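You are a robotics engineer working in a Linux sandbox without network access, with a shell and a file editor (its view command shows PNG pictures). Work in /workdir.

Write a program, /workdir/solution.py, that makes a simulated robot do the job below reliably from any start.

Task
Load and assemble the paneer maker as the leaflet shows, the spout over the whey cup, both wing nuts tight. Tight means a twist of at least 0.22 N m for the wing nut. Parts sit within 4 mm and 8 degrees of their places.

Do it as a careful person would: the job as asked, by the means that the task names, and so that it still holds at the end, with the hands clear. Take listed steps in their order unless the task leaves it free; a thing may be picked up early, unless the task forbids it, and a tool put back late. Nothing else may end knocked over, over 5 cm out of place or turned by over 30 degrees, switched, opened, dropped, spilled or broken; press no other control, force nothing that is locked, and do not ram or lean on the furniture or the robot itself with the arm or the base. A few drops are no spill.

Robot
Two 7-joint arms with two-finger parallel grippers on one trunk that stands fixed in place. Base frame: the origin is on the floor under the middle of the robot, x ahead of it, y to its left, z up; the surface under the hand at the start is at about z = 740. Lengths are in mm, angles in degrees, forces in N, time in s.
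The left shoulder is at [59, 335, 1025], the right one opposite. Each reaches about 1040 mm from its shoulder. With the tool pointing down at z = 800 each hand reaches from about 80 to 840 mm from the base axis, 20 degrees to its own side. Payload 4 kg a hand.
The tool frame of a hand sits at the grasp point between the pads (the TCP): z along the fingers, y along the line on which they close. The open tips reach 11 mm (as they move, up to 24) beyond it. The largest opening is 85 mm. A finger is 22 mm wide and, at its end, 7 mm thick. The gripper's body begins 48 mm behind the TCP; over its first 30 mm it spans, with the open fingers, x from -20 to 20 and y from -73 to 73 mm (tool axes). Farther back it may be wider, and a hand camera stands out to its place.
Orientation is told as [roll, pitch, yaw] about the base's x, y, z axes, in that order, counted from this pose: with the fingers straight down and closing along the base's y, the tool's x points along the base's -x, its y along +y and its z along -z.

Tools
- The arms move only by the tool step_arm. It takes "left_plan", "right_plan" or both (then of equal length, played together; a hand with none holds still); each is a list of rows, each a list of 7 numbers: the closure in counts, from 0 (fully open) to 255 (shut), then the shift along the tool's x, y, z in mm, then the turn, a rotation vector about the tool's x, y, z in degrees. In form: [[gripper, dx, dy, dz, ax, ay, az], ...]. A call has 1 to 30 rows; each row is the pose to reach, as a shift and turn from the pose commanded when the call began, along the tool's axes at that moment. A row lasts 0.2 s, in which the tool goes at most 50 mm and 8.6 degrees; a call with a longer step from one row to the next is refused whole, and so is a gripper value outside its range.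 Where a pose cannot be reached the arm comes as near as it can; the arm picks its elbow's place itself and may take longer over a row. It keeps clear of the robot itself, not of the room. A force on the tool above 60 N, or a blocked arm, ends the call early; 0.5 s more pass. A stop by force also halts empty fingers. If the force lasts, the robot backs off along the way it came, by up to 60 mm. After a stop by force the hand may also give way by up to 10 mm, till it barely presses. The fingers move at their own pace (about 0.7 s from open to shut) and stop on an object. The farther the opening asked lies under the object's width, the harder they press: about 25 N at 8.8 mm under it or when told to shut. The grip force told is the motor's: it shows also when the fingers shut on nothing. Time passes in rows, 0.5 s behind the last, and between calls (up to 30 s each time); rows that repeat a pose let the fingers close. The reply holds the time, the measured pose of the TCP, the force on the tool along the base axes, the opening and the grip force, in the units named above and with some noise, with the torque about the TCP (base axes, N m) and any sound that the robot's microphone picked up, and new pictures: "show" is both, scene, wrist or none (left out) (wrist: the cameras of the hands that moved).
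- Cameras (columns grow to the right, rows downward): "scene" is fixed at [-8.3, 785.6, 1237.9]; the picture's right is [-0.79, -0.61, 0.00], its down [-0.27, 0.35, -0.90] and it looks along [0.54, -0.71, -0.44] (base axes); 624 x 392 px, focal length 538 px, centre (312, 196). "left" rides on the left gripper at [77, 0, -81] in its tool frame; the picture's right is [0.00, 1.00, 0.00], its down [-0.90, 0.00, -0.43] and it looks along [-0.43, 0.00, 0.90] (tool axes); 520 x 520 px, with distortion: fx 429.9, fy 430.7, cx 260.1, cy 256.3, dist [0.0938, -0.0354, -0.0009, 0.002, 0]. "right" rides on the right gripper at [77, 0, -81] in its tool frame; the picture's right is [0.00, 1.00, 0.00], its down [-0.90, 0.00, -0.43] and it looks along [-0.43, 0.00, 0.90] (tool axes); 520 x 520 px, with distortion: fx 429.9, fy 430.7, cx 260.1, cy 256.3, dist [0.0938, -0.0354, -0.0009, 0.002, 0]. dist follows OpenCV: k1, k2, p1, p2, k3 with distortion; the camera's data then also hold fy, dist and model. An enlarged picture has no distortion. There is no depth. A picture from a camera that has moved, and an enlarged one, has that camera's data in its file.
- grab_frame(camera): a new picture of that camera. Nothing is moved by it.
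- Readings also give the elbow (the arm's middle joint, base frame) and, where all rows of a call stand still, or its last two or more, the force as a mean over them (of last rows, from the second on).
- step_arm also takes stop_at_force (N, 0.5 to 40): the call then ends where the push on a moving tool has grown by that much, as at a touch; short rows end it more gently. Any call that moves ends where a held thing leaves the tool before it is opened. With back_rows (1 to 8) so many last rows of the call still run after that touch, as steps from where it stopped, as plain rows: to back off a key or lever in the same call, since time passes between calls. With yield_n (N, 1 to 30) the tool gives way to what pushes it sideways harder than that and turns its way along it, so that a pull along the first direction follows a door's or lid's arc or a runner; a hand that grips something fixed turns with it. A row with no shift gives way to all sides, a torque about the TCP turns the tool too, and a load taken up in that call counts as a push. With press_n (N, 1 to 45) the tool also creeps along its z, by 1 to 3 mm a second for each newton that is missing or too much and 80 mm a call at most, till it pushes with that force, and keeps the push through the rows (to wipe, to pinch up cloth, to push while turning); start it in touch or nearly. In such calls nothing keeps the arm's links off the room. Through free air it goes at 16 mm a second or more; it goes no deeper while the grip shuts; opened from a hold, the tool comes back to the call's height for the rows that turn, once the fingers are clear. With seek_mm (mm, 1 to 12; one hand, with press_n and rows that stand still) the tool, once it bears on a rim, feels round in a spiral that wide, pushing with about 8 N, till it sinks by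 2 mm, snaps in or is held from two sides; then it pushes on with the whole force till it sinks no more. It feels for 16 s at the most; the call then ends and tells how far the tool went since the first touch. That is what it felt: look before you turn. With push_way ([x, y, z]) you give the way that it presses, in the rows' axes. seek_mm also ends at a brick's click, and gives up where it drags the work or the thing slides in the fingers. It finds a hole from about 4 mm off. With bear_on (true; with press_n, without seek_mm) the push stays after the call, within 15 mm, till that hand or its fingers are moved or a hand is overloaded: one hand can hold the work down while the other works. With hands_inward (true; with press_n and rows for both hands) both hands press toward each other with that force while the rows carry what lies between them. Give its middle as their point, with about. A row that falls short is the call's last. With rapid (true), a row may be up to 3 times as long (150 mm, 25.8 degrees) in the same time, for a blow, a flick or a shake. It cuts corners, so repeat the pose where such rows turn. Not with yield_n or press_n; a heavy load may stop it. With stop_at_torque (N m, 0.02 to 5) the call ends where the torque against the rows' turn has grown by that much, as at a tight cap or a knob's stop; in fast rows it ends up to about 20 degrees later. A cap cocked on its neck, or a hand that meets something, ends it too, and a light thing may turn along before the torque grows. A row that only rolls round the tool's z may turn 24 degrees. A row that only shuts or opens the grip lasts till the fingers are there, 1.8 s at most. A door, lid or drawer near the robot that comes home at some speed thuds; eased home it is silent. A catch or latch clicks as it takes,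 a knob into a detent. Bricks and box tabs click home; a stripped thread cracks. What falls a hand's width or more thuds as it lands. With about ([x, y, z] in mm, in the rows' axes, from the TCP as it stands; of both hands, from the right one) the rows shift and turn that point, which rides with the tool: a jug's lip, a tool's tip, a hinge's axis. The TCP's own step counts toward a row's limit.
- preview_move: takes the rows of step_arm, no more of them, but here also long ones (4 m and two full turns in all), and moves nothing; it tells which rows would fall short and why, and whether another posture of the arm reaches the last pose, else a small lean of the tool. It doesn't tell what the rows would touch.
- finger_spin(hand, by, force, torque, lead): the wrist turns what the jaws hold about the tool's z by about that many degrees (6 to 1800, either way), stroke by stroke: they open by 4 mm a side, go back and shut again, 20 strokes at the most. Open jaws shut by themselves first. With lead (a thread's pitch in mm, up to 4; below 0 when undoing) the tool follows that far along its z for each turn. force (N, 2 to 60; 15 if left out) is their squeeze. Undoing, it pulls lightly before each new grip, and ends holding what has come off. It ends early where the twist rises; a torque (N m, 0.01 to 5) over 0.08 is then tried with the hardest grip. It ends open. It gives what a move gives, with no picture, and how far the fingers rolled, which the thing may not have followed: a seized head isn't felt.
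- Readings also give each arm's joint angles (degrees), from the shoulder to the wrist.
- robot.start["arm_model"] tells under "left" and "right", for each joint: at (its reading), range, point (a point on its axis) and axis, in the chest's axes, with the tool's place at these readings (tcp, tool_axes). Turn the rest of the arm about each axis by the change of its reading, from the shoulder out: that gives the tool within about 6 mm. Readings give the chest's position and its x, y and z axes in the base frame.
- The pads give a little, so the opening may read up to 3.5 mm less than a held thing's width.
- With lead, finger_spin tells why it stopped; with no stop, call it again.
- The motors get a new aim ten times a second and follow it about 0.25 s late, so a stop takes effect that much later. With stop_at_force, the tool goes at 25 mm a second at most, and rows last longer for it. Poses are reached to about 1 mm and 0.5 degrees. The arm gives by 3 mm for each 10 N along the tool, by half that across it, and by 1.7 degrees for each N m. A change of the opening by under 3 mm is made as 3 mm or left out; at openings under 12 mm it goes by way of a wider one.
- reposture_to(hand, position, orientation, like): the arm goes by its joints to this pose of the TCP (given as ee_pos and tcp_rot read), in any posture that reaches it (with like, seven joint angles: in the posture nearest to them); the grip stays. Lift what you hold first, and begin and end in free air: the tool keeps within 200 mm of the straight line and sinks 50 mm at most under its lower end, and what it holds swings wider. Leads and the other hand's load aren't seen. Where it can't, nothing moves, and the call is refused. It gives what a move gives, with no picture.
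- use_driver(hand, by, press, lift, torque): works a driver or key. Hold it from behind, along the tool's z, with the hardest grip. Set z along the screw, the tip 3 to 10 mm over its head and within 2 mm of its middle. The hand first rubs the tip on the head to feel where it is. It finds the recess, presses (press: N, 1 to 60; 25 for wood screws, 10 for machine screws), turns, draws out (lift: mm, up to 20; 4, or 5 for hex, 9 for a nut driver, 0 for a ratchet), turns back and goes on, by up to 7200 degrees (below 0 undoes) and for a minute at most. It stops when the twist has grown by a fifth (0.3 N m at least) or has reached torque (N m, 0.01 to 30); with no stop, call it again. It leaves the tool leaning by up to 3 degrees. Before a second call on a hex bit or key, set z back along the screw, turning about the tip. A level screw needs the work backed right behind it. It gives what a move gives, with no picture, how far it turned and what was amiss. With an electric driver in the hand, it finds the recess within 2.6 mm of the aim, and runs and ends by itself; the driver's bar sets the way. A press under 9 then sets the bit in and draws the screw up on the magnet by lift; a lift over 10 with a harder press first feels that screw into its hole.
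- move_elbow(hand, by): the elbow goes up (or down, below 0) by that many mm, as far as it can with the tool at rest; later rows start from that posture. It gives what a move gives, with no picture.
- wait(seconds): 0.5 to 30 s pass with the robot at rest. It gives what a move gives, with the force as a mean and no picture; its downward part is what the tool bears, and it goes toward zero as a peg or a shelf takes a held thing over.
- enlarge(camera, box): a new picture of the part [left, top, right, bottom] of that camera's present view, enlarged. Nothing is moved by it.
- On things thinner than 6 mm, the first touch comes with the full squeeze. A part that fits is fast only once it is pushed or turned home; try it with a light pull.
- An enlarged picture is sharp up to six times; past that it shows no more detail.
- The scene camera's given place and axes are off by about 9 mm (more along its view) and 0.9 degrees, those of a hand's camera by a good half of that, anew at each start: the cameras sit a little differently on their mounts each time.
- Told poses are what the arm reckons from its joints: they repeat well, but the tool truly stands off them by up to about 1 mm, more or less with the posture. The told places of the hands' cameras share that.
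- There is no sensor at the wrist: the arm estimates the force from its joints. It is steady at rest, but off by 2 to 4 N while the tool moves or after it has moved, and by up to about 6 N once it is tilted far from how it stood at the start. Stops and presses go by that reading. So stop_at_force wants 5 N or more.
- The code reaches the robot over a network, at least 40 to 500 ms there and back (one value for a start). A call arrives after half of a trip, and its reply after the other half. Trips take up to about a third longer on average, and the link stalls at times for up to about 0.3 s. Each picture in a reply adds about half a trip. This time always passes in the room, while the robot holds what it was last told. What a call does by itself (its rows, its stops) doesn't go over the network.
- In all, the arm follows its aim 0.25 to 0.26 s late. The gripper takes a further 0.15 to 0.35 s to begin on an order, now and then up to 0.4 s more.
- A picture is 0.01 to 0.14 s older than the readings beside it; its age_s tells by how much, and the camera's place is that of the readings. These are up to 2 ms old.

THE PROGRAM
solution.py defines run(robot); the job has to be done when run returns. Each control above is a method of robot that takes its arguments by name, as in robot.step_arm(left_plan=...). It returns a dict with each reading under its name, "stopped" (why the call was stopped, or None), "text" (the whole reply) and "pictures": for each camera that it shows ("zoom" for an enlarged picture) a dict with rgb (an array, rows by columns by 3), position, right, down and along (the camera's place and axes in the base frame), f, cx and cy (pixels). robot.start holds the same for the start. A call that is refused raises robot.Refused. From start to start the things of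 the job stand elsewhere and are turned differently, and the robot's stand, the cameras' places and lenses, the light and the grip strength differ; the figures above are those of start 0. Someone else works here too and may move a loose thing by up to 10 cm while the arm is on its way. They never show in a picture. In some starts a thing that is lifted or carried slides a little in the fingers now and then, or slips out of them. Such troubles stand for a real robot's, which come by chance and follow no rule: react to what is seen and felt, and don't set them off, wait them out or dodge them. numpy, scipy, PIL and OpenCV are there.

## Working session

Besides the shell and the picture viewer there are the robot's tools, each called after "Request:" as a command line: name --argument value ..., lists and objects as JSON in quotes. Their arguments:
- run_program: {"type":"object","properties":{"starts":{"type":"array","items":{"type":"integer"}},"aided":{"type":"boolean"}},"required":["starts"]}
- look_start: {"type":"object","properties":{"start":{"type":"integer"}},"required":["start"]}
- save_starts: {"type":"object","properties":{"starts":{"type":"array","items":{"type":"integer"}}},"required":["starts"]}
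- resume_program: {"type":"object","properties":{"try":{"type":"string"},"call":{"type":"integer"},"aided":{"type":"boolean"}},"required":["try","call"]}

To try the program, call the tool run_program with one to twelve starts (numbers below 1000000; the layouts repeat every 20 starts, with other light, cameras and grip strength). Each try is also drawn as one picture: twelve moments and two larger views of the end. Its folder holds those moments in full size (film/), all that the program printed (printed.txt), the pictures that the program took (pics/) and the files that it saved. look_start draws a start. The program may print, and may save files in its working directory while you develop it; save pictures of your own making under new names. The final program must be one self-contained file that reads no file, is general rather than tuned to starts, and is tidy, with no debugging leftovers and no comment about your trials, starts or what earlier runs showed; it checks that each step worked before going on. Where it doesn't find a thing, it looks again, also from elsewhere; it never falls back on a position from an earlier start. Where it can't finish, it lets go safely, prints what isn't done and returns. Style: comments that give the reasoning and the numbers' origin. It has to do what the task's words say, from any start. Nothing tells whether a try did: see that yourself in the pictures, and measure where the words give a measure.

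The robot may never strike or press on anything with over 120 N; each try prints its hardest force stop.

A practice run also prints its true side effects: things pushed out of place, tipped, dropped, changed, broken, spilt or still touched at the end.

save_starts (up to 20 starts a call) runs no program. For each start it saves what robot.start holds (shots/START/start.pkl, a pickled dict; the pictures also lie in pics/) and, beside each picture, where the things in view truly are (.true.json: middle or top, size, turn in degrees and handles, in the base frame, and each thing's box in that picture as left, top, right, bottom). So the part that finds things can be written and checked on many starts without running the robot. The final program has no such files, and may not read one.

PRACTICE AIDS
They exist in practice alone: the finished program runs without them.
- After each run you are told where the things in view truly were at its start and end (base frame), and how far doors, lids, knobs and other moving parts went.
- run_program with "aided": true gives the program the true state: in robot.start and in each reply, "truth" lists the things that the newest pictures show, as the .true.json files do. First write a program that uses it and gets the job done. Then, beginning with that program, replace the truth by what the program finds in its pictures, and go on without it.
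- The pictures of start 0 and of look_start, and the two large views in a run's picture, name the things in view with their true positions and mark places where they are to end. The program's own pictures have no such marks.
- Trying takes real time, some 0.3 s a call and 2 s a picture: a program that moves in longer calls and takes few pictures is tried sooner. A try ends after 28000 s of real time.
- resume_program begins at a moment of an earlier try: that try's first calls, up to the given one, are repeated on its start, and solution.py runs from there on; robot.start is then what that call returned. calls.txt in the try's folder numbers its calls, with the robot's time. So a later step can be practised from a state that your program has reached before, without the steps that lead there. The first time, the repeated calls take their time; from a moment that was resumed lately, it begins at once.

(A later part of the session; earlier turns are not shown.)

```bash
cd /workdir && cat src/70_job.py
```

```text
# ---------------------------------------------------------------- the job

ATTEMPTS = 12
EASY = 14      # plans that cost more than this hold the part badly, or pass close by other things
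SPOT = Shape(Tube(100, 0, 1))      # a patch of the table to look at


class Job:
    """The leaflet's steps, done by one arm at a time."""

    def __init__(self, robot):
        self.bench = Bench()
        self.workers = [Worker(robot, side, self.bench) for side in ("left", "right")]
        self.worker = self.workers[0]
        self.base_seen_by = None
        self.tight_nuts = 0
        self.drags = collections.Counter()      # by the place that the part was meant for

    def engage(self, worker):
        if worker is not self.worker:
            self.worker.park()
            self.worker = worker
        return worker

    def nearest_worker(self, point):
        return min(self.workers, key=lambda worker: length((point - worker.shoulder)[:2]) - 80 * (worker is self.worker))

    # -------- finding things

    def set_up(self):
        for worker in self.workers:
            worker.move(shift(0, 0, 1120 - worker.pose[2, 3]) @ worker.pose, 40)
            worker.reposture(worker.parking)
        points, views = [], []
        for worker in self.workers:
            points.append(calibrate(worker))
            views += self.overview(worker, 0)
        self.bench.leaflet = leaflet_from(np.vstack(points))
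        self.bench.base = self.find_fixture(BASE, views)
        self.bench.boards = [self.find_fixture(kind, views) for kind in LAID_OUT]
        self.bench.place_wall()
        for board in self.bench.boards:
            self.survey(board.middle, LAID_OUT[board.shape], spilt=False)

    def overview(self, worker, aside):
        """Pictures of an arm's half of the table, from above all that stands there."""
        poses = [aimed_at(np.array([x + aside, worker.sign * (y - aside), TABLE]), (0, worker.sign * slant, -1), 450, 180)
                 for y, slant in ((120, 0), (380, 0.12)) for x in (640, 420)]
        views = [worker.look() for pose in poses if worker.reposture(pose)]
        worker.reposture(worker.parking)
        return views

    def find_fixture(self, kind, views):
        """The base or a board in the overview, or else in new ones from other places."""
        def under_eye(places, view):
            away = np.array([np.linalg.norm(places - other.eye, axis=1) for other in views])
            return away[views.index(view)] < away.min(0) + 12

        for aside in (50, -50, 90, None):
            found = [thing for thing in sightings(kind, kind.rests, TABLE, views, self.bench.blockers(), under_eye)
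                     if kind is BASE or thing.gap([self.bench.base]) > -5]
            trace("fixture", locals())
            if found and found[0].score > SEEN:
                return found[0]
            if aside:
                views = [view for worker in self.workers for view in self.overview(worker, aside)]
        raise Setback(f"the {kind.name} is nowhere to be seen")

    def survey(self, middle, kinds, spilt):
        """Look for parts round a point of the table; if they may have been spilt, in any pose."""
        bench, worker = self.bench, self.engage(self.nearest_worker(middle))
        views = []
        for _ in worker.tour(Thing(SPOT, shift(*middle[:2], TABLE + BOARD_THICKNESS)), 440):
            views += [worker.look()] + (worker.look_in_quarters() if min(kind.radius for kind in kinds) < 25 else [])
        for index, board in enumerate(bench.boards):
            if length((board.middle - middle)[:2]) < 100:
                seen = checked(board, views, bench.blockers(), 6)
                bench.boards[index] = seen if seen.score > SEEN else board
        others = [bench.leaflet, bench.base, *bench.fitted.values()]
        found = []
        for kind, (height, bears) in itertools.product(kinds, bench.floors()[:None if spilt else 1]):
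            found += sightings(kind, kind.rests + kind.spills * spilt, height, views, others,
                               lambda places, view: (np.abs(places - middle)[:, :2].max(1) < 210) & bears(places))
        bench.take_stock(found)
        trace("survey", locals())

    def find(self, kind):
        """A loose part of this kind, first one that lies in the way on the base. A missing one is looked for
        where it was last; if none at all is known, the search widens."""
        def known(least):
            return [part for part in bench.loose if part.shape is kind and part.score > least]

        bench = self.bench
        last = [(doubt.middle, bench.wanted(kind)) for doubt in bench.doubts if doubt.shape is kind][-1:]
        own, other = (board.middle for board in sorted(bench.boards, key=lambda board: kind not in LAID_OUT[board.shape]))
        wider = [own, bench.base.middle, other, own + 150 * unit(own - other), other + 150 * unit(other - own),
                 own + 150 * EX, other + 150 * EX]
        for spot, enough in last + [(spot, 1) for spot in wider]:
            if len(known(SEEN)) < enough and all(length((spot - done)[:2]) > 70 for done in bench.searched):
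                bench.searched.append(spot)
                self.survey(spot, [kind], spilt=True)
        if not known(GLIMPSED):
            bench.searched = []
            raise Setback(f"no {kind.name} is to be seen")
        return max(known(GLIMPSED), key=lambda part: part.score + (part.gap([bench.base, *bench.fitted.values()]) < 2))

    def examine(self, part):
        """Look closely at a loose part from two sides, and put it on record as seen."""
        bench, worker = self.bench, self.worker
        views = [worker.look([part], 18) for _ in worker.tour(part)]
        seen = right_way_up(recognise(part, views, bench.blockers(part)))
        trace("examine", locals())
        bench.loose.remove(part)
        sure = SEEN * (1.5 if part.shape is NUT else 1)      # other steel things can pass for half a nut
        if seen.score < sure or seen.gap(bench.firm) < -9 or seen.gap(bench.things()) > 5:
            raise Lost(f"the {part.shape.name} is not where it seemed to be", part)
        bench.loose.append(seen)
        return seen

    def measure_base(self, views=(), close=()):
        """Measure the base with the arm at work. It stands loose, so it may have shifted, a little or far."""
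        bench, worker = self.bench, self.worker
        seen = checked(bench.base, views, bench.blockers(bench.base), 6)
        for distance in (300, 440):
            if seen.score > SEEN:
                break
            views = [worker.look() for _ in worker.tour(bench.base, distance)]
            seen = checked(bench.base, views, bench.blockers(bench.base), 10)
            if seen.score <= SEEN:
                seen = best_of([seen, *sightings(BASE, BASE.rests, TABLE, views, [bench.leaflet], lambda places, view: True)])
        trace("base", locals())
        if seen.score <= SEEN:
            raise Setback("the base is nowhere to be seen")
        bench.move_base(seen)
        bench.move_base(checked(seen, views, bench.blockers(seen), 2.5))
        for place in (AT_RING, AT_PINS):
            mark = bench.marks.setdefault(place, Thing(place.kind, bench.goal(place)))
            others = bench.blockers(bench.base)
            for pair in filter(None, (close, views)):
                if all(view.shows(mark.skin, others).mean() > 0.6 for view in pair):
                    seen = fit(mark, pair, others, 2, (1, 1, 1, 0.01, 0.01, 0.01))
                    bench.marks[place] = seen if seen.score > SEEN else mark
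                    trace("mark", locals())
                    break
        self.base_seen_by = worker

    # -------- fitting a part

    def plans(self, part, place, workers):
        """What to do with a part, the best first, and None where a way fails: take it to its place, else to a
        spot where it can be taken better, else get hold of it anyhow, else slide it free, which may tip it."""
        def cheapest(planner, *details, some=workers):
            plans = [planner(worker, *details) for worker in some]
            return min(filter(None, plans), key=lambda plan: plan.cost + 1.5 * (plan.worker is not self.worker), default=None)

        def by_way_of(spots, grip):
            for spot in spots if hold(grip) else ():
                aside = cheapest(plan_transfer, part, grip, spot)
                laid = aside and Thing(kind, aside.release @ inverse(aside.style))
                onward = aside and cheapest(plan_transfer, laid, GRIPS[kind], place, some=self.workers)
                if onward and onward.cost < EASY:
                    return aside
            return None

        bench, kind = self.bench, part.shape
        hold = functools.cache(lambda grip: cheapest(plan_transfer, part, grip, None))
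        near = (bench.goal(place)[:3, 3] + part.middle + self.nearest_worker(part.middle).parking[:3, 3]) / 3
        yield cheapest(plan_transfer, part, GRIPS[kind], place)
        yield by_way_of(bench.free_spots(part, near)[:24:4], GRIPS[kind])
        if kind is NUT:
            yield by_way_of(bench.edge_spots(part, near)[:24], SIDE_GRIPS[NUT][0])
        yield from map(hold, (*SIDE_GRIPS.get(kind, ()), GRIPS[kind]))
        way = way_out(bench, part, place)
        if way is not None and self.drags[place] < 4:
            yield cheapest(plan_drag, part, way)

    def fetch(self, place):
        """Take up a part for this place. Returns where it is to go next, if anywhere in particular."""
        part = self.find(place.kind)
        worker, workers = self.nearest_worker(part.middle), self.workers
        while True:
            # The arms' frames differ by a millimetre or two, so each goes by its own pictures.
            if self.engage(worker) is not self.base_seen_by:
                self.measure_base()
            part = self.examine(part)
            if self.bench.sits(place, part):
                self.bench.loose.remove(part)
                return self.bench.count_as_fitted(place, part)
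            plan = next(filter(None, self.plans(part, place, workers)), None)
            if not plan:
                part.score /= 2      # its twin gets its turn first, which may make room
                raise Setback(f"there is no way to take the {part.shape.name}")
            trace("plan", locals())
            if plan.worker is worker:
                break
            worker, workers = plan.worker, [plan.worker]
        if plan.grip:
            worker.pick(part, plan)
        else:
            self.drags[place] += 1
            worker.drag(part, plan)
        self.bench.searched = []
        return plan.place

    def sight_goal(self, place, release):
        """With the held part over its place, measure both from where the hand stands, so that the errors of
        arm and camera cancel. Returns the goal, or None if the base is no longer there."""
        bench, worker = self.bench, self.worker
        guides, views = bench.guides(place), []
        for pose in worker.hover(place, release):
            worker.travel(pose)
            views.append(worker.look(worker.load(worker.pose) + guides, 8))
        view = views[-1]
        worker.measure_hold(view)
        if not guides:
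            return place.pose
        spread = (1, 1, 1 if place.on_post else 0.3, 0.01, 0.01, 0.01)
        seen = [fit(guide, views, bench.blockers(bench.base), 2.5, spread) for guide in guides]
        moved = np.average([new.middle - old.middle for new, old in zip(seen, guides)], 0,
                           [(new.score + 1e-3) ** 2 * view.scale_at(new.middle) ** 4 for new in seen])
        trace("goal", locals())
        return shift(moved) @ bench.goal(place) if best_of(seen).score > GLIMPSED and length(moved) < 3 else None

    def put(self, place):
        """Set the held part down at a place. Returns it as it was left."""
        worker = self.worker
        for again in range(3):
            release = plan_release(worker, worker.held, worker.grip, inverse(worker.held.pose), place)[1]
            if release is None:
                break
            goal = self.sight_goal(place, release)
            if goal is None and again:      # the guides are hidden, but the base has just been measured
                goal = self.bench.goal(place)
            if goal is not None:
                release = worker.lined_up(place, goal)
                if worker.leeway(release)[0] < -4 or crowding(worker, release, worker.held, worker.grip.width, 0.0) == np.inf:
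                    continue
                part, = worker.load(release)
                try:
                    seated = worker.lower(release, place)
                except Lost:
                    seated = True      # from right over its place it has most likely fallen in; a look will tell
                if seated:
                    worker.let_go(place.entry + LOOK_HEIGHT + 10)
                    self.bench.loose.append(part)
                    return part
            self.measure_base()
        raise Setback(f"the {place.kind.name} does not go into its place")

    def put_aside(self):
        """Lay the held part on a free spot: upright if the hand can, else as it hangs, from as low as can be."""
        bench, worker = self.bench, self.worker
        part, = worker.load(worker.pose)
        near = (worker.pose + worker.parking)[:3, 3] / 2
        for lying in [None] + [shift(0, 0, fall) @ as_it_lies(part) for fall in (0, 4, 10, 20, 40)]:
            for spot in bench.free_spots(part, near, lying)[:60:2]:
                if plan_release(worker, worker.held, worker.grip, inverse(worker.held.pose), spot)[1] is not None:
                    return self.put(spot)
        raise Setback("there is no free spot on the boards")

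    def inspect(self, place, part):
        """See that a part sits at its place, and count it as fitted if so."""
        bench, worker = self.bench, self.worker
        for _ in range(3):
            wide, close = zip(*[(worker.look(), worker.look([part, *bench.guides(place)], 10)) for _ in worker.tour(part)])
            self.measure_base(wide, close)
            seen = right_way_up(recognise(part, close, bench.blockers(part)))
            trace("inspect", locals())
            if bench.sits(place, seen):
                bench.loose.remove(part)
                bench.count_as_fitted(place, seen)
                return
        raise Setback(f"the {part.shape.name} does not sit right")

    def fit_part(self, place):
        for _ in range(ATTEMPTS):
            try:
                if self.worker.held:
                    self.put_aside()
                target = self.fetch(place)
                part = target and self.put(target)
                if target is place:
                    self.inspect(place, part)
            except Setback as why:
                print(f"Trying again: {why}.")
                if isinstance(why, Lost):
                    self.bench.doubts.append(why.part)
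            if place in self.bench.fitted:
                return
        raise Setback(f"the {place.kind.name} could not be fitted")

    def tighten(self, place):
        bench = self.bench
        for _ in range(3):
            try:
                worker = self.engage(min(self.workers, key=lambda one: length(bench.fitted[place].middle - one.shoulder)))
                self.measure_base()
                nut = bench.fitted[place]
                nut = recognise(nut, [worker.look([nut], 10) for _ in worker.tour(nut)], bench.blockers(nut))
                bench.fitted[place] = screw_down(worker, nut)
                self.tight_nuts += 1
                return
            except Setback as why:
                print(f"Trying again: {why}.")
        raise Setback("a wing nut could not be tightened")

    def do(self):
        self.set_up()
        for place in PLACES:
            trace("step", locals())
            self.fit_part(place)
        trace("step", dict(self=self, place=None))
        for place in PLACES[-2:]:
            self.tighten(place)

    def undone(self):
        return ([f"fitting a {place.kind.name}" for place in PLACES if place not in self.bench.fitted]
                + ["tightening a wing nut"] * (NUT.count - self.tight_nuts))

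    def clear_hands(self):
        """Lay down what is still held, and draw the hand back."""
        try:
            if self.worker.held:
                self.put_aside()
            self.worker.park()
        except Setback as why:
            print(f"The hand is not drawn back, as {why}.")


def run(robot):
    job = Job(robot)
    try:
        job.do()
        print("The paneer maker is loaded and assembled, and both wing nuts are tight.")
    except Setback as why:
        print(f"Stopped, as {why}. Not done: {', '.join(job.undone())}.")
    job.clear_hands()
```

```bash
cd /workdir && cat tmp/q5.py; echo -----; cat src/40_bench.py
```

```text
__name__='x'
exec(open('/workdir/tmp/q2.py').read())
def screws(q,side):
    M=np.diag([1.0,1 if side=='left' else -1,1,1])
    fr=np.array(list(itertools.accumulate((turn(a*ax)@l for a,ax,l in zip(q,JOINT_AXES,LINKS)),np.matmul,initial=shift(SHOULDER))))
    ax=np.einsum("nij,nj->ni",fr[:-1,:3,:3],JOINT_AXES)
    return carry(M,fr[:-1,:3,3]),ax@M[:3,:3]*M[1,1]
def rates(q,side,at):
    P,A=screws(q,side);return np.hstack([np.radians(np.cross(A,at-P)),A])   # 7x6
def corrected(T,d): return shift(d[:3])@turned_about(T[:3,3],d[3:])@T
def adj(views,seen,RT,sq,sp=(0.2,0.03)):
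    told = np.array([view.told for view in views]);n=RT.shape[1]
    spread = np.r_[[5,5,10], [0.5] * 3, np.ones(n)*sq, ([sp[0]] * 3 + [sp[1]] * 3) * len(views)]
    def misses(x):
        shown = ~np.isnan(seen[..., 0])
        cameras = np.array([corrected(T,x[6:6+n]@r)@shift(e[:3]) @ turn(e[3:]) for T,r,e in zip(told,RT,x[:6] + x[6+n:].reshape(-1, 6))])
        axes, eyes = cameras[:, :3, :3], cameras[:, :3, 3]
        flat = np.nan_to_num(seen)
        rays = unit(np.einsum("vij,nvj->nvi", axes, np.dstack([flat, np.ones(shown.shape)])))
        across = (np.eye(3) - rays[..., None] * rays[..., None, :]) * shown[..., None, None]
        points = np.linalg.solve(across.sum(1) + 1e-9 * np.eye(3), np.einsum("nvij,vj->ni", across, eyes)[..., None])[..., 0]
        local = np.einsum("vji,nvj->nvi", axes, points[:, None] - eyes)
        return FOCAL * (local[..., :2] / local[..., 2:] - flat) * shown[..., None], points
    x = np.zeros(len(spread))
    for limit in (30, 3, 1, 0.6):
        seen = seen[np.abs(misses(x)[0]).max((1, 2)) < limit]
        shown = ~np.isnan(seen)
        r = least_squares(lambda x: np.r_[misses(x)[0][shown] / 0.3, x / spread], x, x_scale=spread, loss="soft_l1", f_scale=3, max_nfev=12);x=r.x
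    return x,((x/spread)[6+n:]**2).sum(),misses(x)[0][shown].std()
if len(sys.argv)>1:
  for a in sys.argv[1:]:
    r,side=a.split(':');run='/workdir/runs/'+r
    V=calviews(run,side);seen=match_features(V,3);Q=[pose_at(run,r['n'])[2] for r in [r for r in records(run) if r['cam']==side][:len(V)]]
    RT=np.array([rates(q,side,v.eye) for q,v in zip(Q,V)])
    for name,rt,sq in(('none',RT,1e-4),('joints',RT,0.15),('baserot',np.array([np.eye(6)[3:]]*len(V)),0.2)):
        x,chi,res=adj(V,seen,rt,sq);print(a,name,x[:6],x[6:6+rt.shape[1]],'chi %.0f res %.3f'%(chi,res))
-----


# ---------------------------------------------------------------- what goes where

class Place:
    """Where something is to sit: its pose on the base, or on the table if it is only put aside.
    entry: how far above that pose it comes free. guides: the places of the things that it is centred on.
    spins: the turns about z that do not matter."""

    def __init__(self, kind, at, height, entry=0, guides=(), spins=ALL_ROUND, frame=None):
        self.kind, self.pose, self.entry = kind, shift(*at, height), entry
        self.guides, self.spins, self.on_base = guides, spins, frame is None
        if not self.on_base:
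            self.pose = frame @ self.pose

    @property
    def on_post(self):
        return any(guide.kind is POST_TIP for guide in self.guides)


# Features of the base that are sharper to see than its rounded wood.
AT_RING = Place(RING, RING_AT, SLAB_TOP)
AT_PINS = Place(PINS, PEDESTAL_AT, PEDESTAL_TOP)
AT_TIPS = [Place(POST_TIP, at, POST_TOP) for at in POSTS_AT]


def leaflet_steps():
    """The places in the leaflet's order. The heights add up from the parts' thicknesses."""
    def on_posts(kind, height):
        return [Place(kind, at, height, POST_TOP - height, [tip]) for at, tip in zip(POSTS_AT, AT_TIPS)]

    cup = Place(CUP, RING_AT, SLAB_TOP + 2.5, 4, [AT_RING])
    dish = Place(DISH, PEDESTAL_AT, PEDESTAL_TOP, 8.5, [AT_PINS], ONE_WAY)      # unturned, the spout is over the cup
    first = Place(DISC, PEDESTAL_AT, 53.5, 12, [dish, AT_PINS])
    second = Place(DISC, PEDESTAL_AT, 77.5, 2, [first])
    hoop = Place(HOOP, PEDESTAL_AT, 53.5, 48, [first, second])      # it clears the discs by just 0.9 mm
    return [cup, dish, first, Place(CAKE, PEDESTAL_AT, 61.5, 4, [first]),
            second, Place(CAKE, PEDESTAL_AT, 85.5, 2, [first, second]),
            hoop, Place(FOLLOWER, PEDESTAL_AT, 101.5, 14, [hoop]),
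            Place(BAR, PEDESTAL_AT, SHOULDER_TOP, POST_TOP - SHOULDER_TOP, AT_TIPS, EITHER_WAY),
            *on_posts(SEAT, 152), *on_posts(SPRING, 160), *on_posts(WASHER, 190),
            *on_posts(NUT, POST_TOP - 9)]      # a nut slides 9 mm onto its post before the thread begins


PLACES = leaflet_steps()


class Bench:
    """What stands on the table, as last seen."""

    def __init__(self):
        self.leaflet = self.base = None
        self.boards = []
        # A wall stands at the table's right end. Till its place is known, the arm keeps near its shoulder's line.
        self.wall = Thing(WALL, shift(0, -SHOULDER[1] - 180, 0))
        self.marks = {}       # the base's features, by their places
        self.fitted = {}      # the part at each place that is done
        self.loose = []       # the other parts
        self.doubts = []      # sightings that a close look did not bear out
        self.searched = []    # spots that have been searched since a part was last taken

    @property
    def firm(self):
        return [thing for thing in (TABLE_TOP, *self.boards, self.leaflet, self.base, *self.fitted.values()) if thing]

    def things(self, but=None):
        return [thing for thing in (*self.firm, *self.loose) if thing is not but]

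    def blockers(self, but=None):
        """The things that can hide others."""
        return [thing for thing in self.things(but) if thing not in (TABLE_TOP, *self.boards)]

    def place_wall(self):
        """The table ends 205 mm beyond the spring board; 20 mm of that are kept as a margin."""
        self.wall.pose = self.boards[1].pose @ shift(0, -SPRING_BOARD.half_size[1] - 185, -TABLE)

    def on_table(self, points):
        """The table's front edge is 55 mm before the spring board; beyond it is a cluttered floor."""
        return carry(inverse(self.boards[1].pose), points)[..., 0] > -SPRING_BOARD.half_size[0] - 55

    def floors(self):
        """The heights at which a part can lie, each with a test for points 8 mm over it: the table with its
        boards, the base's slab and pedestal, and the top of what is stacked there."""
        def on_base(points):
            return np.min([thing.distance(points) for thing in (self.base, *stack)], 0) < 14

        stack = [part for place, part in self.fitted.items() if length(place.pose[:2, 3] - PEDESTAL_AT) < 1]
        heights = [TABLE + SLAB_TOP, TABLE + PEDESTAL_TOP + 2] + [part.skin[:, 2].max() for part in stack[-1:]]
        return [(TABLE + 6, self.on_table)] + [(height, on_base) for height in heights]

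    def guides(self, place):
        return [(self.marks | self.fitted).get(guide) or Thing(guide.kind, self.goal(guide)) for guide in place.guides]

    def goal(self, place):
        if not place.on_base:
            return place.pose
        goal = self.base.pose @ place.pose
        if place.guides:
            goal[:2, 3] = np.mean([guide.pose[:2, 3] for guide in self.guides(place)], 0)
        return goal

    def move_base(self, base):
        for thing in (*self.marks.values(), *self.fitted.values()):
            thing.pose = base.pose @ inverse(self.base.pose) @ thing.pose
        self.base = base

    def sits(self, place, part):
        """The task allows 4 mm and 8 degrees. Some of that is left for the error of measuring, and more
        for what the hoop has to go over."""
        off = inverse(self.goal(place)) @ part.pose
        turned = tilt_of(off) if place.spins is ALL_ROUND else np.linalg.norm(turn_vector(off @ place.spins), axis=1).min()
        aside = length(off[:2, 3]) * (1.5 if part.shape in (DISC, CAKE) else 1)
        return part.score > SEEN and max(aside, length(off[:3, 3])) < 3.2 and turned < 6.5

    def count_as_fitted(self, place, part):
        """A fitted part lies flat on what is under it, so only its place in plan view is taken from pictures."""
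        pose = shift(*part.pose[:2, 3], self.goal(place)[2, 3]) @ turn(heading(part.pose[:, 0]) * EZ)
        self.fitted[place] = Thing(part.shape, shift((part.middle - carry(pose, part.shape.middle)) * [1, 1, 0]) @ pose, part.score)

    def wanted(self, kind):
        """How many parts of a kind are not yet fitted."""
        return kind.count - sum(part.shape is kind for part in self.fitted.values())

    def take_stock(self, found):
        """Keep the likeliest of the known and the newly found loose parts, one to a spot."""
        def girth(part):
            return part.shape.half_size[:2].min()

        def same_spot(one, other):
            if BAR in (one.shape, other.shape) or other in self.fitted.values():
                return one.gap([other]) < -3 or length(one.middle - other.middle) < 6
            return length((one.middle - other.middle)[:2]) < 0.7 * (girth(one) + girth(other))

        for part in found:
            part.score *= 0.6 ** sum(doubt.shape is part.shape and same_spot(doubt, part) for doubt in self.doubts)
        candidates, self.loose = sorted(found + self.loose, key=lambda part: -part.score), []
        for part in candidates:
            if (part.score > GLIMPSED and sum(other.shape is part.shape for other in self.loose) < self.wanted(part.shape)
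                    and not any(same_spot(part, other) for other in (*self.loose, *self.fitted.values()))
                    and abs(part.gap(self.firm)) < 9):      # it has to lie on something
                self.loose.append(part)

    def roomy_first(self, part, poses, spins, near):
        """Places at those poses that leave room round a part: the roomy ones first, and of those the nearest."""
        spots = [Place(part.shape, (0, 0), 0, 2, spins=spins, frame=pose) for pose in poses]
        room = {spot: Thing(part.shape, spot.pose).gap(self.blockers(part)) for spot in spots}
        return sorted((spot for spot in spots if room[spot] > 8),
                      key=lambda spot: length(spot.pose[:3, 3] - near) + 300 * ramp(room[spot], FAR, 8))

    def free_spots(self, part, near, lying=None):
        """Places on the boards for a part: upright, or else lying at the given pose over the board."""
        kind = part.shape
        x, y = CURD_BOARD.half_size[:2] - 5 - (kind.half_size[1::-1] if kind is BAR else kind.radius)
        rest, spins = (turn(90 * EZ), kind.twins if kind is BAR else ALL_ROUND) if lying is None else (lying, ONE_WAY)
        poses = [board.pose @ shift(*at, BOARD_THICKNESS) @ rest
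                 for board in self.boards for at in itertools.product(spaced(-x, x, 30), spaced(-y, y, 30))]
        return self.roomy_first(part, poses, spins, near)

    def edge_spots(self, nut, near):
        """Places where a lying nut has a wing's end out over a board's edge. With the hub 14 mm from the edge,
        it rolls by 22 degrees till that wing rests on it."""
        x, y = CURD_BOARD.half_size[:2]
        poses = [board.pose @ turn(side * EZ) @ shift(along, edge - 14, BOARD_THICKNESS + HUB_RADIUS)
                 @ turn(68 * EX) @ end @ turn(90 * EY) @ shift(-NUT.middle)
                 for board in self.boards for side, edge in ((0, y), (90, x), (180, y), (270, x))
                 for along in range(-90, 91, 45) for end in EITHER_WAY]
        return self.roomy_first(nut, poses, EITHER_WAY, near)
```

```bash
cd /workdir && cat src/60_worker.py src/65_nuts.py
```

```text
# ---------------------------------------------------------------- an arm at work

TOUCH = 7.0               # N; the force reading wanders by up to 4 N while the arm moves
TRAVEL_HEIGHT = 890.0     # the TCP crosses the table no lower, so that a held hoop clears a standing one


@functools.cache
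def sight_lines(distance):
    """Directions to look in, and for each the tool poses that look at the origin that way."""
    directions = [-pose[:3, 2] for pose in leaning((0, 1), (20, 8), (36, 12), (52, 12))]
    return np.array(directions), np.array([[aimed_at(np.zeros(3), direction, distance, roll)
                                            for roll in range(0, 360, 30)] for direction in directions])


def level_axes(tool):
    """The level directions along the pads, toward the camera, and across them."""
    return level(heading(tool[:3, 1]) + np.array([90, 0]))


def descent(seat, height, place):
    """The poses from a height down to a seat. Under its thread a post leaves a bore only 0.6 mm of play,
    which is about as much as the arm strays, so there the way winds slowly round."""
    poses = [shift(0, 0, height) @ seat] * 2
    while height > 0:
        narrow = place.on_post and abs(place.entry - THREAD - height) < 4
        height = max(0, height - (0.35 if narrow else 1.8))
        poses.append(shift(height * EZ + 0.6 * narrow * level(60.0 * len(poses))) @ seat)
    return poses


class Worker(Arm):
    """An arm that minds what stands on the table, and moves parts."""

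    def __init__(self, robot, side, bench):
        super().__init__(robot, side, bench.wall)
        self.bench = bench
        self.held = None      # the part in the jaws, with its pose in the tool frame
        self.grip = None      # how it is held
        self.missed = []      # the grasps that have failed since the last good one
        self.chance = np.random.default_rng(0)

    # -------- getting about

    @property
    def parking(self):
        """High before the shoulder or farther out, so that the other arm has the base to itself."""
        out = max([SHOULDER[1], *(self.sign * board.middle[1] + 100 for board in self.bench.boards)])
        return shift(310, self.sign * out, 1100) @ turn(180 * EZ) @ FINGERS_DOWN

    def load(self, pose):
        """What the hand holds at this pose, as a list."""
        return [Thing(self.held.shape, pose @ self.held.pose, self.held.score)] if self.held else []

    def look(self, things=(), margin=0.0):
        view = super().look(things, margin)
        view.screens += self.load(view.tool)
        return view

    def room(self, pose):
        opening, things = round(self.opening), self.bench.things()
        return min(thing.gap(things) for thing in (Thing(fingers(opening), pose), Thing(hand_body(opening), pose),
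                                                   self.forearm(pose), *self.load(pose)))

    def easy_pose(self, near, height):
        """An upright pose in the middle of the joints' ranges, toward a point but never outward."""
        out = self.sign * min(self.sign * heading(near - self.shoulder), 0)
        return shift(*(self.shoulder + 420 * level(out))[:2], height) @ turn((out + 180) * EZ) @ FINGERS_DOWN

    def raised(self, pose, height, slant=0.0):
        """The pose lifted to a height, at a slant away from the base, then drawn to the middle of the joints'
        ranges as far as it needs."""
        away = level(heading(carry(pose, -100 * EZ) - self.bench.base.middle))
        pose = shift(max(0, height - pose[2, 3]) * (EZ + slant * away)) @ pose
        poses = [pose] + between(pose, self.easy_pose(carry(pose, -WRIST_TO_TCP * EZ), pose[2, 3]), 10, 4)
        return poses[np.argmax(self.leeway(poses) > -1)]

    def route(self, end):
        """Poses that lead up, across and down to the end, at the least height that is clear; else None."""
        start, step = self.aim, 30 if self.held else 40
        tight = min(self.room(start), self.room(end), 5) - 1.5      # going up or down, no worse than at the ends
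        lowest = min(start[2, 3], end[2, 3])
        if length((end - start)[:2, 3]) > 60:
            lowest = max(lowest, TRAVEL_HEIGHT)
        heights = np.arange(lowest, max(lowest, 1140) + 1, 35)
        detours = [], [self.easy_pose(end[:3, 3], 1100)]
        for margin, slant, detour, height in itertools.product((12, 4), (0, 0.35), detours, heights):
            corners = [start, self.raised(start, height, slant), *detour, self.raised(end, height, slant), end]
            legs = [self.way(a, b, step) for a, b in itertools.pairwise(corners)]
            if None in legs:
                continue
            across = [corners[1]] + sum(legs[1:-1], [])
            if (all(self.room(pose) > margin for pose in across[::-4] + across)
                    and all(self.room(pose) > tight for pose in legs[0] + legs[-1])):
                # The arm follows a row late, so each corner is given twice to keep it from being cut.
                return [pose for leg, a in zip(legs, corners) if not np.allclose(a, leg[-1]) for pose in leg + leg[-1:]]
        return None

    def untangle(self):
        """The arm picks its own posture and can work itself into a corner; high up, it takes the planned one."""
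        self.move(self.raised(self.aim, CLEAR_HEIGHT + 50), 30)
        if self.room(self.pose) >= FAR:
            self.reposture(self.easy_pose(self.pose[:3, 3], CLEAR_HEIGHT + 50))

    def travel(self, end):
        for again in (False, True):
            if again or abs(self.joints[2]) > 75:
                self.untangle()
            poses = self.route(end)
            arrived = poses is not None and self.play(poses)
            self.check_hold()
            if arrived:
                return
            trace("stuck", dict(note=(poses is None, self.stopped, self.joints)))
        raise Setback("the arm cannot get there")

    def park(self):
        if length((self.pose - self.parking)[:3, 3]) > 20:
            self.travel(self.parking)

    def tour(self, thing, distance=230):
        """Stop at two places from which the camera sees a thing, at least 33 degrees apart."""
        directions, poses = (np.concatenate(pair) for pair in zip(sight_lines(distance), sight_lines(distance + 90)))
        poses = shift(thing.middle) @ poses
        hidden = np.zeros(len(directions))
        points = thing.skin[::len(thing.shape.skin) // 60 + 1]
        for index, direction in enumerate(directions):
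            hidden[index] = np.any([other.blocks(points, thing.middle - distance * direction)
                                    for other in self.bench.blockers(thing)], 0).mean()
        # A little chance makes a second look differ from the first.
        costs = 4 * hidden + 0.8 * (np.arange(len(hidden)) >= len(hidden) / 2) + 0.4 * self.chance.random(len(hidden))
        costs = (costs + 1 + directions[:, 2])[:, None] + self.strain(poses.reshape(-1, 4, 4)).reshape(len(poses), -1) / 2
        for _ in range(2):
            turning = np.linalg.norm(poses[..., :3, :3] - self.pose[:3, :3], axis=(2, 3)) / 2
            for index in zip(*np.unravel_index(np.argsort(costs + turning, None), costs.shape)):
                if costs[index] == np.inf:
                    raise Setback("there is no place to look from")
                if self.room(poses[index]) > 18:
                    break
            self.travel(poses[index])
            if not self.held:
                self.set_opening(FULL_OPENING)      # out of the picture
            yield
            costs[directions @ directions[index[0]] > np.cos(np.radians(33))] = np.inf

    # -------- taking and putting

    @property
    def empty(self):
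        """Free jaws read 0.3 N at most; those shut on nothing read a force, but no opening."""
        return self.squeeze < 0.45 or self.opening < 1.5

    def reluctance(self, grasp):
        """A cost for a grasp that is much like one that has failed."""
        return 4 * sum(length((grasp - old)[:3, 3]) < 12 and length(turn_vector(inverse(grasp) @ old)) < 15
                       for old in self.missed)

    def check_hold(self):
        """A part that has left the jaws is noted as lying somewhere under them."""
        if self.held and self.empty:
            part, = self.load(self.pose)
            self.held = None
            raise Lost(f"the {part.shape.name} is not in the fingers", part)

    def feel_to(self, poses):
        """Go slowly through the poses till something is in the way. Returns how much of the way is left."""
        self.play(poses, stop_at_force=TOUCH)
        self.check_hold()
        return length((poses[-1] - self.pose)[:3, 3]) if self.stopped else 0.0

    def pick(self, part, plan):
        bench, grip = self.bench, plan.grip
        self.missed.append(plan.grasp)
        self.set_opening(max(grip.width + 2 * plan.sweep, 13))     # under 12 mm the jaws go by way of a wider opening
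        self.travel(plan.grasp @ shift(0, 0, -BACK_OFF))
        view = self.look([part], 10)
        seen = fit(part, [view], bench.blockers(part), 2.5, (2, 2, 0.1, 1, 1, 2))
        trace("pregrasp", locals())
        if seen.score < 0.35 * part.score:
            raise Setback(f"the {part.shape.name} is no longer where it was")
        grasp = shift((seen.middle - part.middle) / 2) @ plan.grasp      # both looks count alike
        close = grasp @ shift(0, 0, -6)
        left = self.feel_to(between(self.aim, close, 4) + between(close, grasp, 1.5))
        if left > 2.5:
            self.move(grasp @ shift(0, 0, -BACK_OFF), 10)
            raise Setback(f"the fingers met something {left:.0f} mm short of the {part.shape.name}")
        if left:
            self.move(shift(0, 0, 0.8) @ self.aim, 2)
        self.set_opening(grip.ask)
        if grip.soft and self.squeeze < 1.6:      # cakes differ; 3 mm is the jaws' least step
            self.set_opening(grip.ask - 3.1)
        trace("grip", locals())
        if self.empty or not (grip.soft or -6 < self.opening - grip.width < 3):
            width = self.opening
            self.set_opening(max(width, grip.width) + 10)
            self.move(grasp @ shift(0, 0, -BACK_OFF), 10)
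            raise Setback(f"the jaws closed to {width:.0f} mm, which is not the {part.shape.name}")
        bench.loose.remove(part)
        self.grip, self.missed = grip, []
        self.held = Thing(part.shape, inverse(self.pose) @ grasp @ inverse(plan.style), part.score)
        self.held.pose[1, 3] = inverse(plan.style)[1, 3]       # the jaws have centred it
        self.move(shift(0, 0, BACK_OFF) @ self.aim, 8)
        self.check_hold()

    def drag(self, part, plan):
        """Slide a part along, with the shut fingertips pressed on its top."""
        way = (plan.release - plan.grasp)[:3, 3]
        self.missed.append(plan.grasp)
        self.set_opening(0)
        self.travel(shift(0, 0, 15) @ plan.grasp)
        self.feel_to(between(self.aim, plan.grasp, 2))
        end = shift(way + unit(way)) @ self.aim      # arm and fingers give by a millimetre
        self.play([self.aim] * 4 + between(self.aim, end, 1.5), press_n=TOUCH, push_way=(-self.aim[2, :3]).tolist())
        self.move(shift(0, 0, 25) @ self.aim, 6)
        self.aim = self.pose      # the press has changed the commanded height
        part.pose = shift(way) @ part.pose

    def measure_hold(self, view):
        """See how the part sits in the jaws. It can slide along the pads and swing between them."""
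        held, grip = self.held, self.grip
        squashed = np.diag([1, self.opening / grip.width if grip.soft else 1, 1, 1]) @ held.pose
        pinch = (tip_reach(self.opening) - 3) * EZ
        view = copy.copy(view)
        view.screens = view.screens[:1]      # the fingers alone

        def fitted(sunk, swung, reach, spread):
            pose = shift(0, 0, -sunk) @ view.tool @ turned_about(pinch, swung * EY) @ squashed
            return fit(Thing(held.shape, pose), [view], [], reach, spread, view.tool[:3, :3])

        # One picture tells little about the distance, so the depth in the jaws is kept unless the part has moved.
        seen = fitted(0, 0, 2, (0.6, 0.25, 0.08, 0.4, 1, 0.6))
        if seen.score < 0.7 * held.score or length(seen.middle - carry(view.tool @ squashed, held.shape.middle)) > 1:
            other = best_of(fitted(sunk, swung, 3.5, (3, 1, 3, 2, 8, 3)) for sunk in (0, 3, 6, 10) for swung in (0, 15, -15))
            if other.score > 1.15 * seen.score + 0.03:
                seen = other
        trace("hold", locals())
        if seen.score > GLIMPSED:
            held.pose = inverse(view.tool) @ seen.pose @ inverse(squashed) @ held.pose

    def hover(self, place, release):
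        """The poses over a place to look from; aside of it if the held part would hide the guides.
        A post is first looked at from as nearly above as can be, where its height does not matter."""
        above = shift(0, 0, place.entry + LOOK_HEIGHT) @ release
        tops = [guide.skin[guide.shape.skin[:, 2] > guide.shape.skin[:, 2].max() - 1] for guide in self.bench.guides(place)]
        poses = [shift(aside @ level_axes(release)) @ above
                 for aside in sorted(itertools.product(range(-80, 81, 10), repeat=2), key=length) if tops]

        def serves(pose):
            screens = *self.load(pose), Thing(fingers(round(self.opening)), pose)
            hidden = min(np.any([~in_frame(pose, top), *(screen.blocks(top, (pose @ MOUNT)[:3, 3]) for screen in screens)], 0).mean()
                         for top in tops)
            return hidden < (0.1 if place.on_post else 0.6) and self.leeway(pose)[0] > -3 and self.room(pose) > 5

        def slant(pose):
            return min(angle_between((pose @ MOUNT)[:3, 3] - top.mean(0), EZ) for top in tops)

        return [next(filter(serves, some), above) for some in ([sorted(poses, key=slant)] if place.on_post else []) + [poses]]

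    def lined_up(self, place, goal):
        """The tool pose, nearest to the present one, that has the held part at the goal."""
        now = self.pose @ self.held.pose
        if place.spins is ALL_ROUND:
            wanted = turn(swing(now[:3, 2], goal[:3, 2])) @ now
            wanted[:3, 3] = goal[:3, 3]
        else:
            wanted = max(goal @ place.spins, key=lambda pose: (pose * now)[:3, :3].sum())
        return wanted @ inverse(self.held.pose)

    def lower(self, release, place):
        """Lower the held part to its seat. Returns False, back at the height to look from, if it will not go."""
        entry = place.entry
        above = shift(0, 0, entry + 4) @ release
        arrived = self.play(between(self.aim, shift(0, 0, 8) @ above, 10, 3) + [above] * 2)
        self.check_hold()
        if not arrived:
            return False
        # A part that catches is tried a little aside, first along the pads, where its hold is least sure.
        for nudge in [(0, 0), (-1, 0), (1, 0), (0, 1), (0, -1), (-1, -1), (-1, 1), (1, 1), (1, -1), (2, 0), (-2, 0)]:
            seat = shift(0.8 * np.array(nudge) @ level_axes(release) + 0.3 * EZ) @ release
            left = self.feel_to(descent(seat, self.aim[2, 3] + 2.5 * any(nudge) - seat[2, 3], place))
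            trace("lower", locals())
            if left <= 2.5 or self.grip.soft:      # curd is never pushed twice
                return True
        self.move(shift(0, 0, entry + LOOK_HEIGHT) @ release, 6)
        self.check_hold()
        return False

    def let_go(self, rise):
        """Open the jaws and draw the hand up."""
        self.held = None
        self.set_opening(max(self.grip.width, self.opening, 10) + 2 * RELEASE)
        self.move(shift(0, 0, rise) @ self.aim, 8)


# ---------------------------------------------------------------- screwing down a wing nut
# A rigid grip would drag the light base about. So the jaws stay loosely round the hub, as a fork,
# and the pads' edges push the wings.

FORK, CLEAR_OF_WINGS = 22, 50     # openings; the hub is 15.4 mm wide and the wings span 39.6 mm
STROKE = 180 + 38                 # half a turn, and the play before the pads' edges meet the wings
BRISK = 12                        # degrees a row; any faster and the whole arm swings to help the wrist
NUT_SEAT = 195.0                  # the top of the washer
# The task asks for 0.22 N m. The twist reads 0.1 N m off, anew after each move, so it has to read well over that
# twice. The wings also pry at the jaws, with about 25 N for each N m, and that has to agree.
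TIGHT_TWIST, TIGHT_SQUEEZE = 0.4, 8.0


def fork_pose(worker, nut):
    """Where the strokes begin: as upright as the arm's reach allows, and with the last joint's range evenly shared."""
    leans = leaning((0, 1), *[(tilt, 12) for tilt in range(4, 25, 4)])
    poses = shift(nut.middle) @ np.array([lean @ spin for lean in leans for spin in ALL_ROUND])
    poses = poses @ FINGERS_DOWN @ shift(0, 0, -tip_reach(FORK))
    passes = [poses @ shift(0, 0, -20)] + [poses @ turn(angle * EZ) for angle in spaced(0, STROKE, 25)]
    pose = easiest(worker, poses, passes, lambda pose: (180 - tilt_of(pose)) / 2.5, np.inf)[1]
    if pose is None:
        raise Setback("the wing nut is out of reach")
    return pose


def follow_nut(worker, nut):
    """The nut as it sits now. It can only have turned and sunk, unless the base has been moved."""
    view = worker.look([nut], 14)
    for turns in (range(0, 180, 10), [0]):
        nut = best_of(fit(Thing(NUT, nut.pose @ turn(angle * EZ)), [view], [], 2, (0.5, 0.5, 2, 0.1, 0.1, 10)) for angle in turns)
    trace("nut", locals())
    if nut.score < SEEN:
        raise Setback("the wing nut is not between the fingers")
    return nut


def rolled(start, pose):
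    """How far the tool has rolled since the start, from -30 to 330 degrees."""
    return (heading((inverse(start) @ pose)[:, 0]) + 30) % 360 - 30


def turn_gently(worker, angle, idle):
    """Turn the fork, and stop if the nut comes tight. idle: what the twist reads without load.
    A stop comes late and a tight nut turns the base along, so after any resistance the steps are small."""
    start, wary, signs = worker.aim, 0, 0
    for _ in range(80):
        rest = angle - rolled(start, worker.aim)
        if rest < (-25 if wary else 2):
            break
        twist = (worker.roll(1.5, 1.5) if wary else worker.roll(min(rest, 28), 4, stop_at_torque=0.4)) - idle
        wary = 8 if worker.stopped or worker.squeeze > 1.7 else max(wary - 1, 0)
        signs += twist > TIGHT_TWIST and worker.squeeze > TIGHT_SQUEEZE
        if signs == 2:
            return True
    return False


def screw_down(worker, nut):
    """Turn a nut on its post till it is tight on the washer. Returns it as it then sits."""
    home = fork_pose(worker, nut)
    worker.set_opening(CLEAR_OF_WINGS)
    worker.travel(home @ shift(0, 0, -20))
    home = shift(-nut.middle) @ home
    idle, tight, resisted = [], False, False
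    for _ in range(24):      # it has 8 mm to go, at 1.25 mm a turn
        nut = follow_nut(worker, nut)
        gap = nut.pose[2, 3] - TABLE - NUT_SEAT
        if tight:
            break
        if worker.feel_to(between(worker.aim, shift(nut.middle) @ home, 4)) > 2.5:
            break
        start = (heading((inverse(worker.aim) @ nut.pose)[:, 0]) + 20) % 180 - 20
        idle.append(worker.roll(start, BRISK))
        worker.set_opening(FORK)
        if gap < 2.5 or resisted:
            tight = turn_gently(worker, STROKE - start, np.mean(idle))
        else:
            worker.roll(STROKE - start, BRISK, stop_at_torque=0.55)
            resisted = bool(worker.stopped)
        worker.set_opening(CLEAR_OF_WINGS)
        idle.append(worker.roll(-rolled(home, worker.aim), BRISK))
    worker.move(worker.aim @ shift(0, 0, -20), 8)
    if not tight or gap > 3.5:
        raise Setback("the wing nut has not come tight on its washer")
    return nut
```

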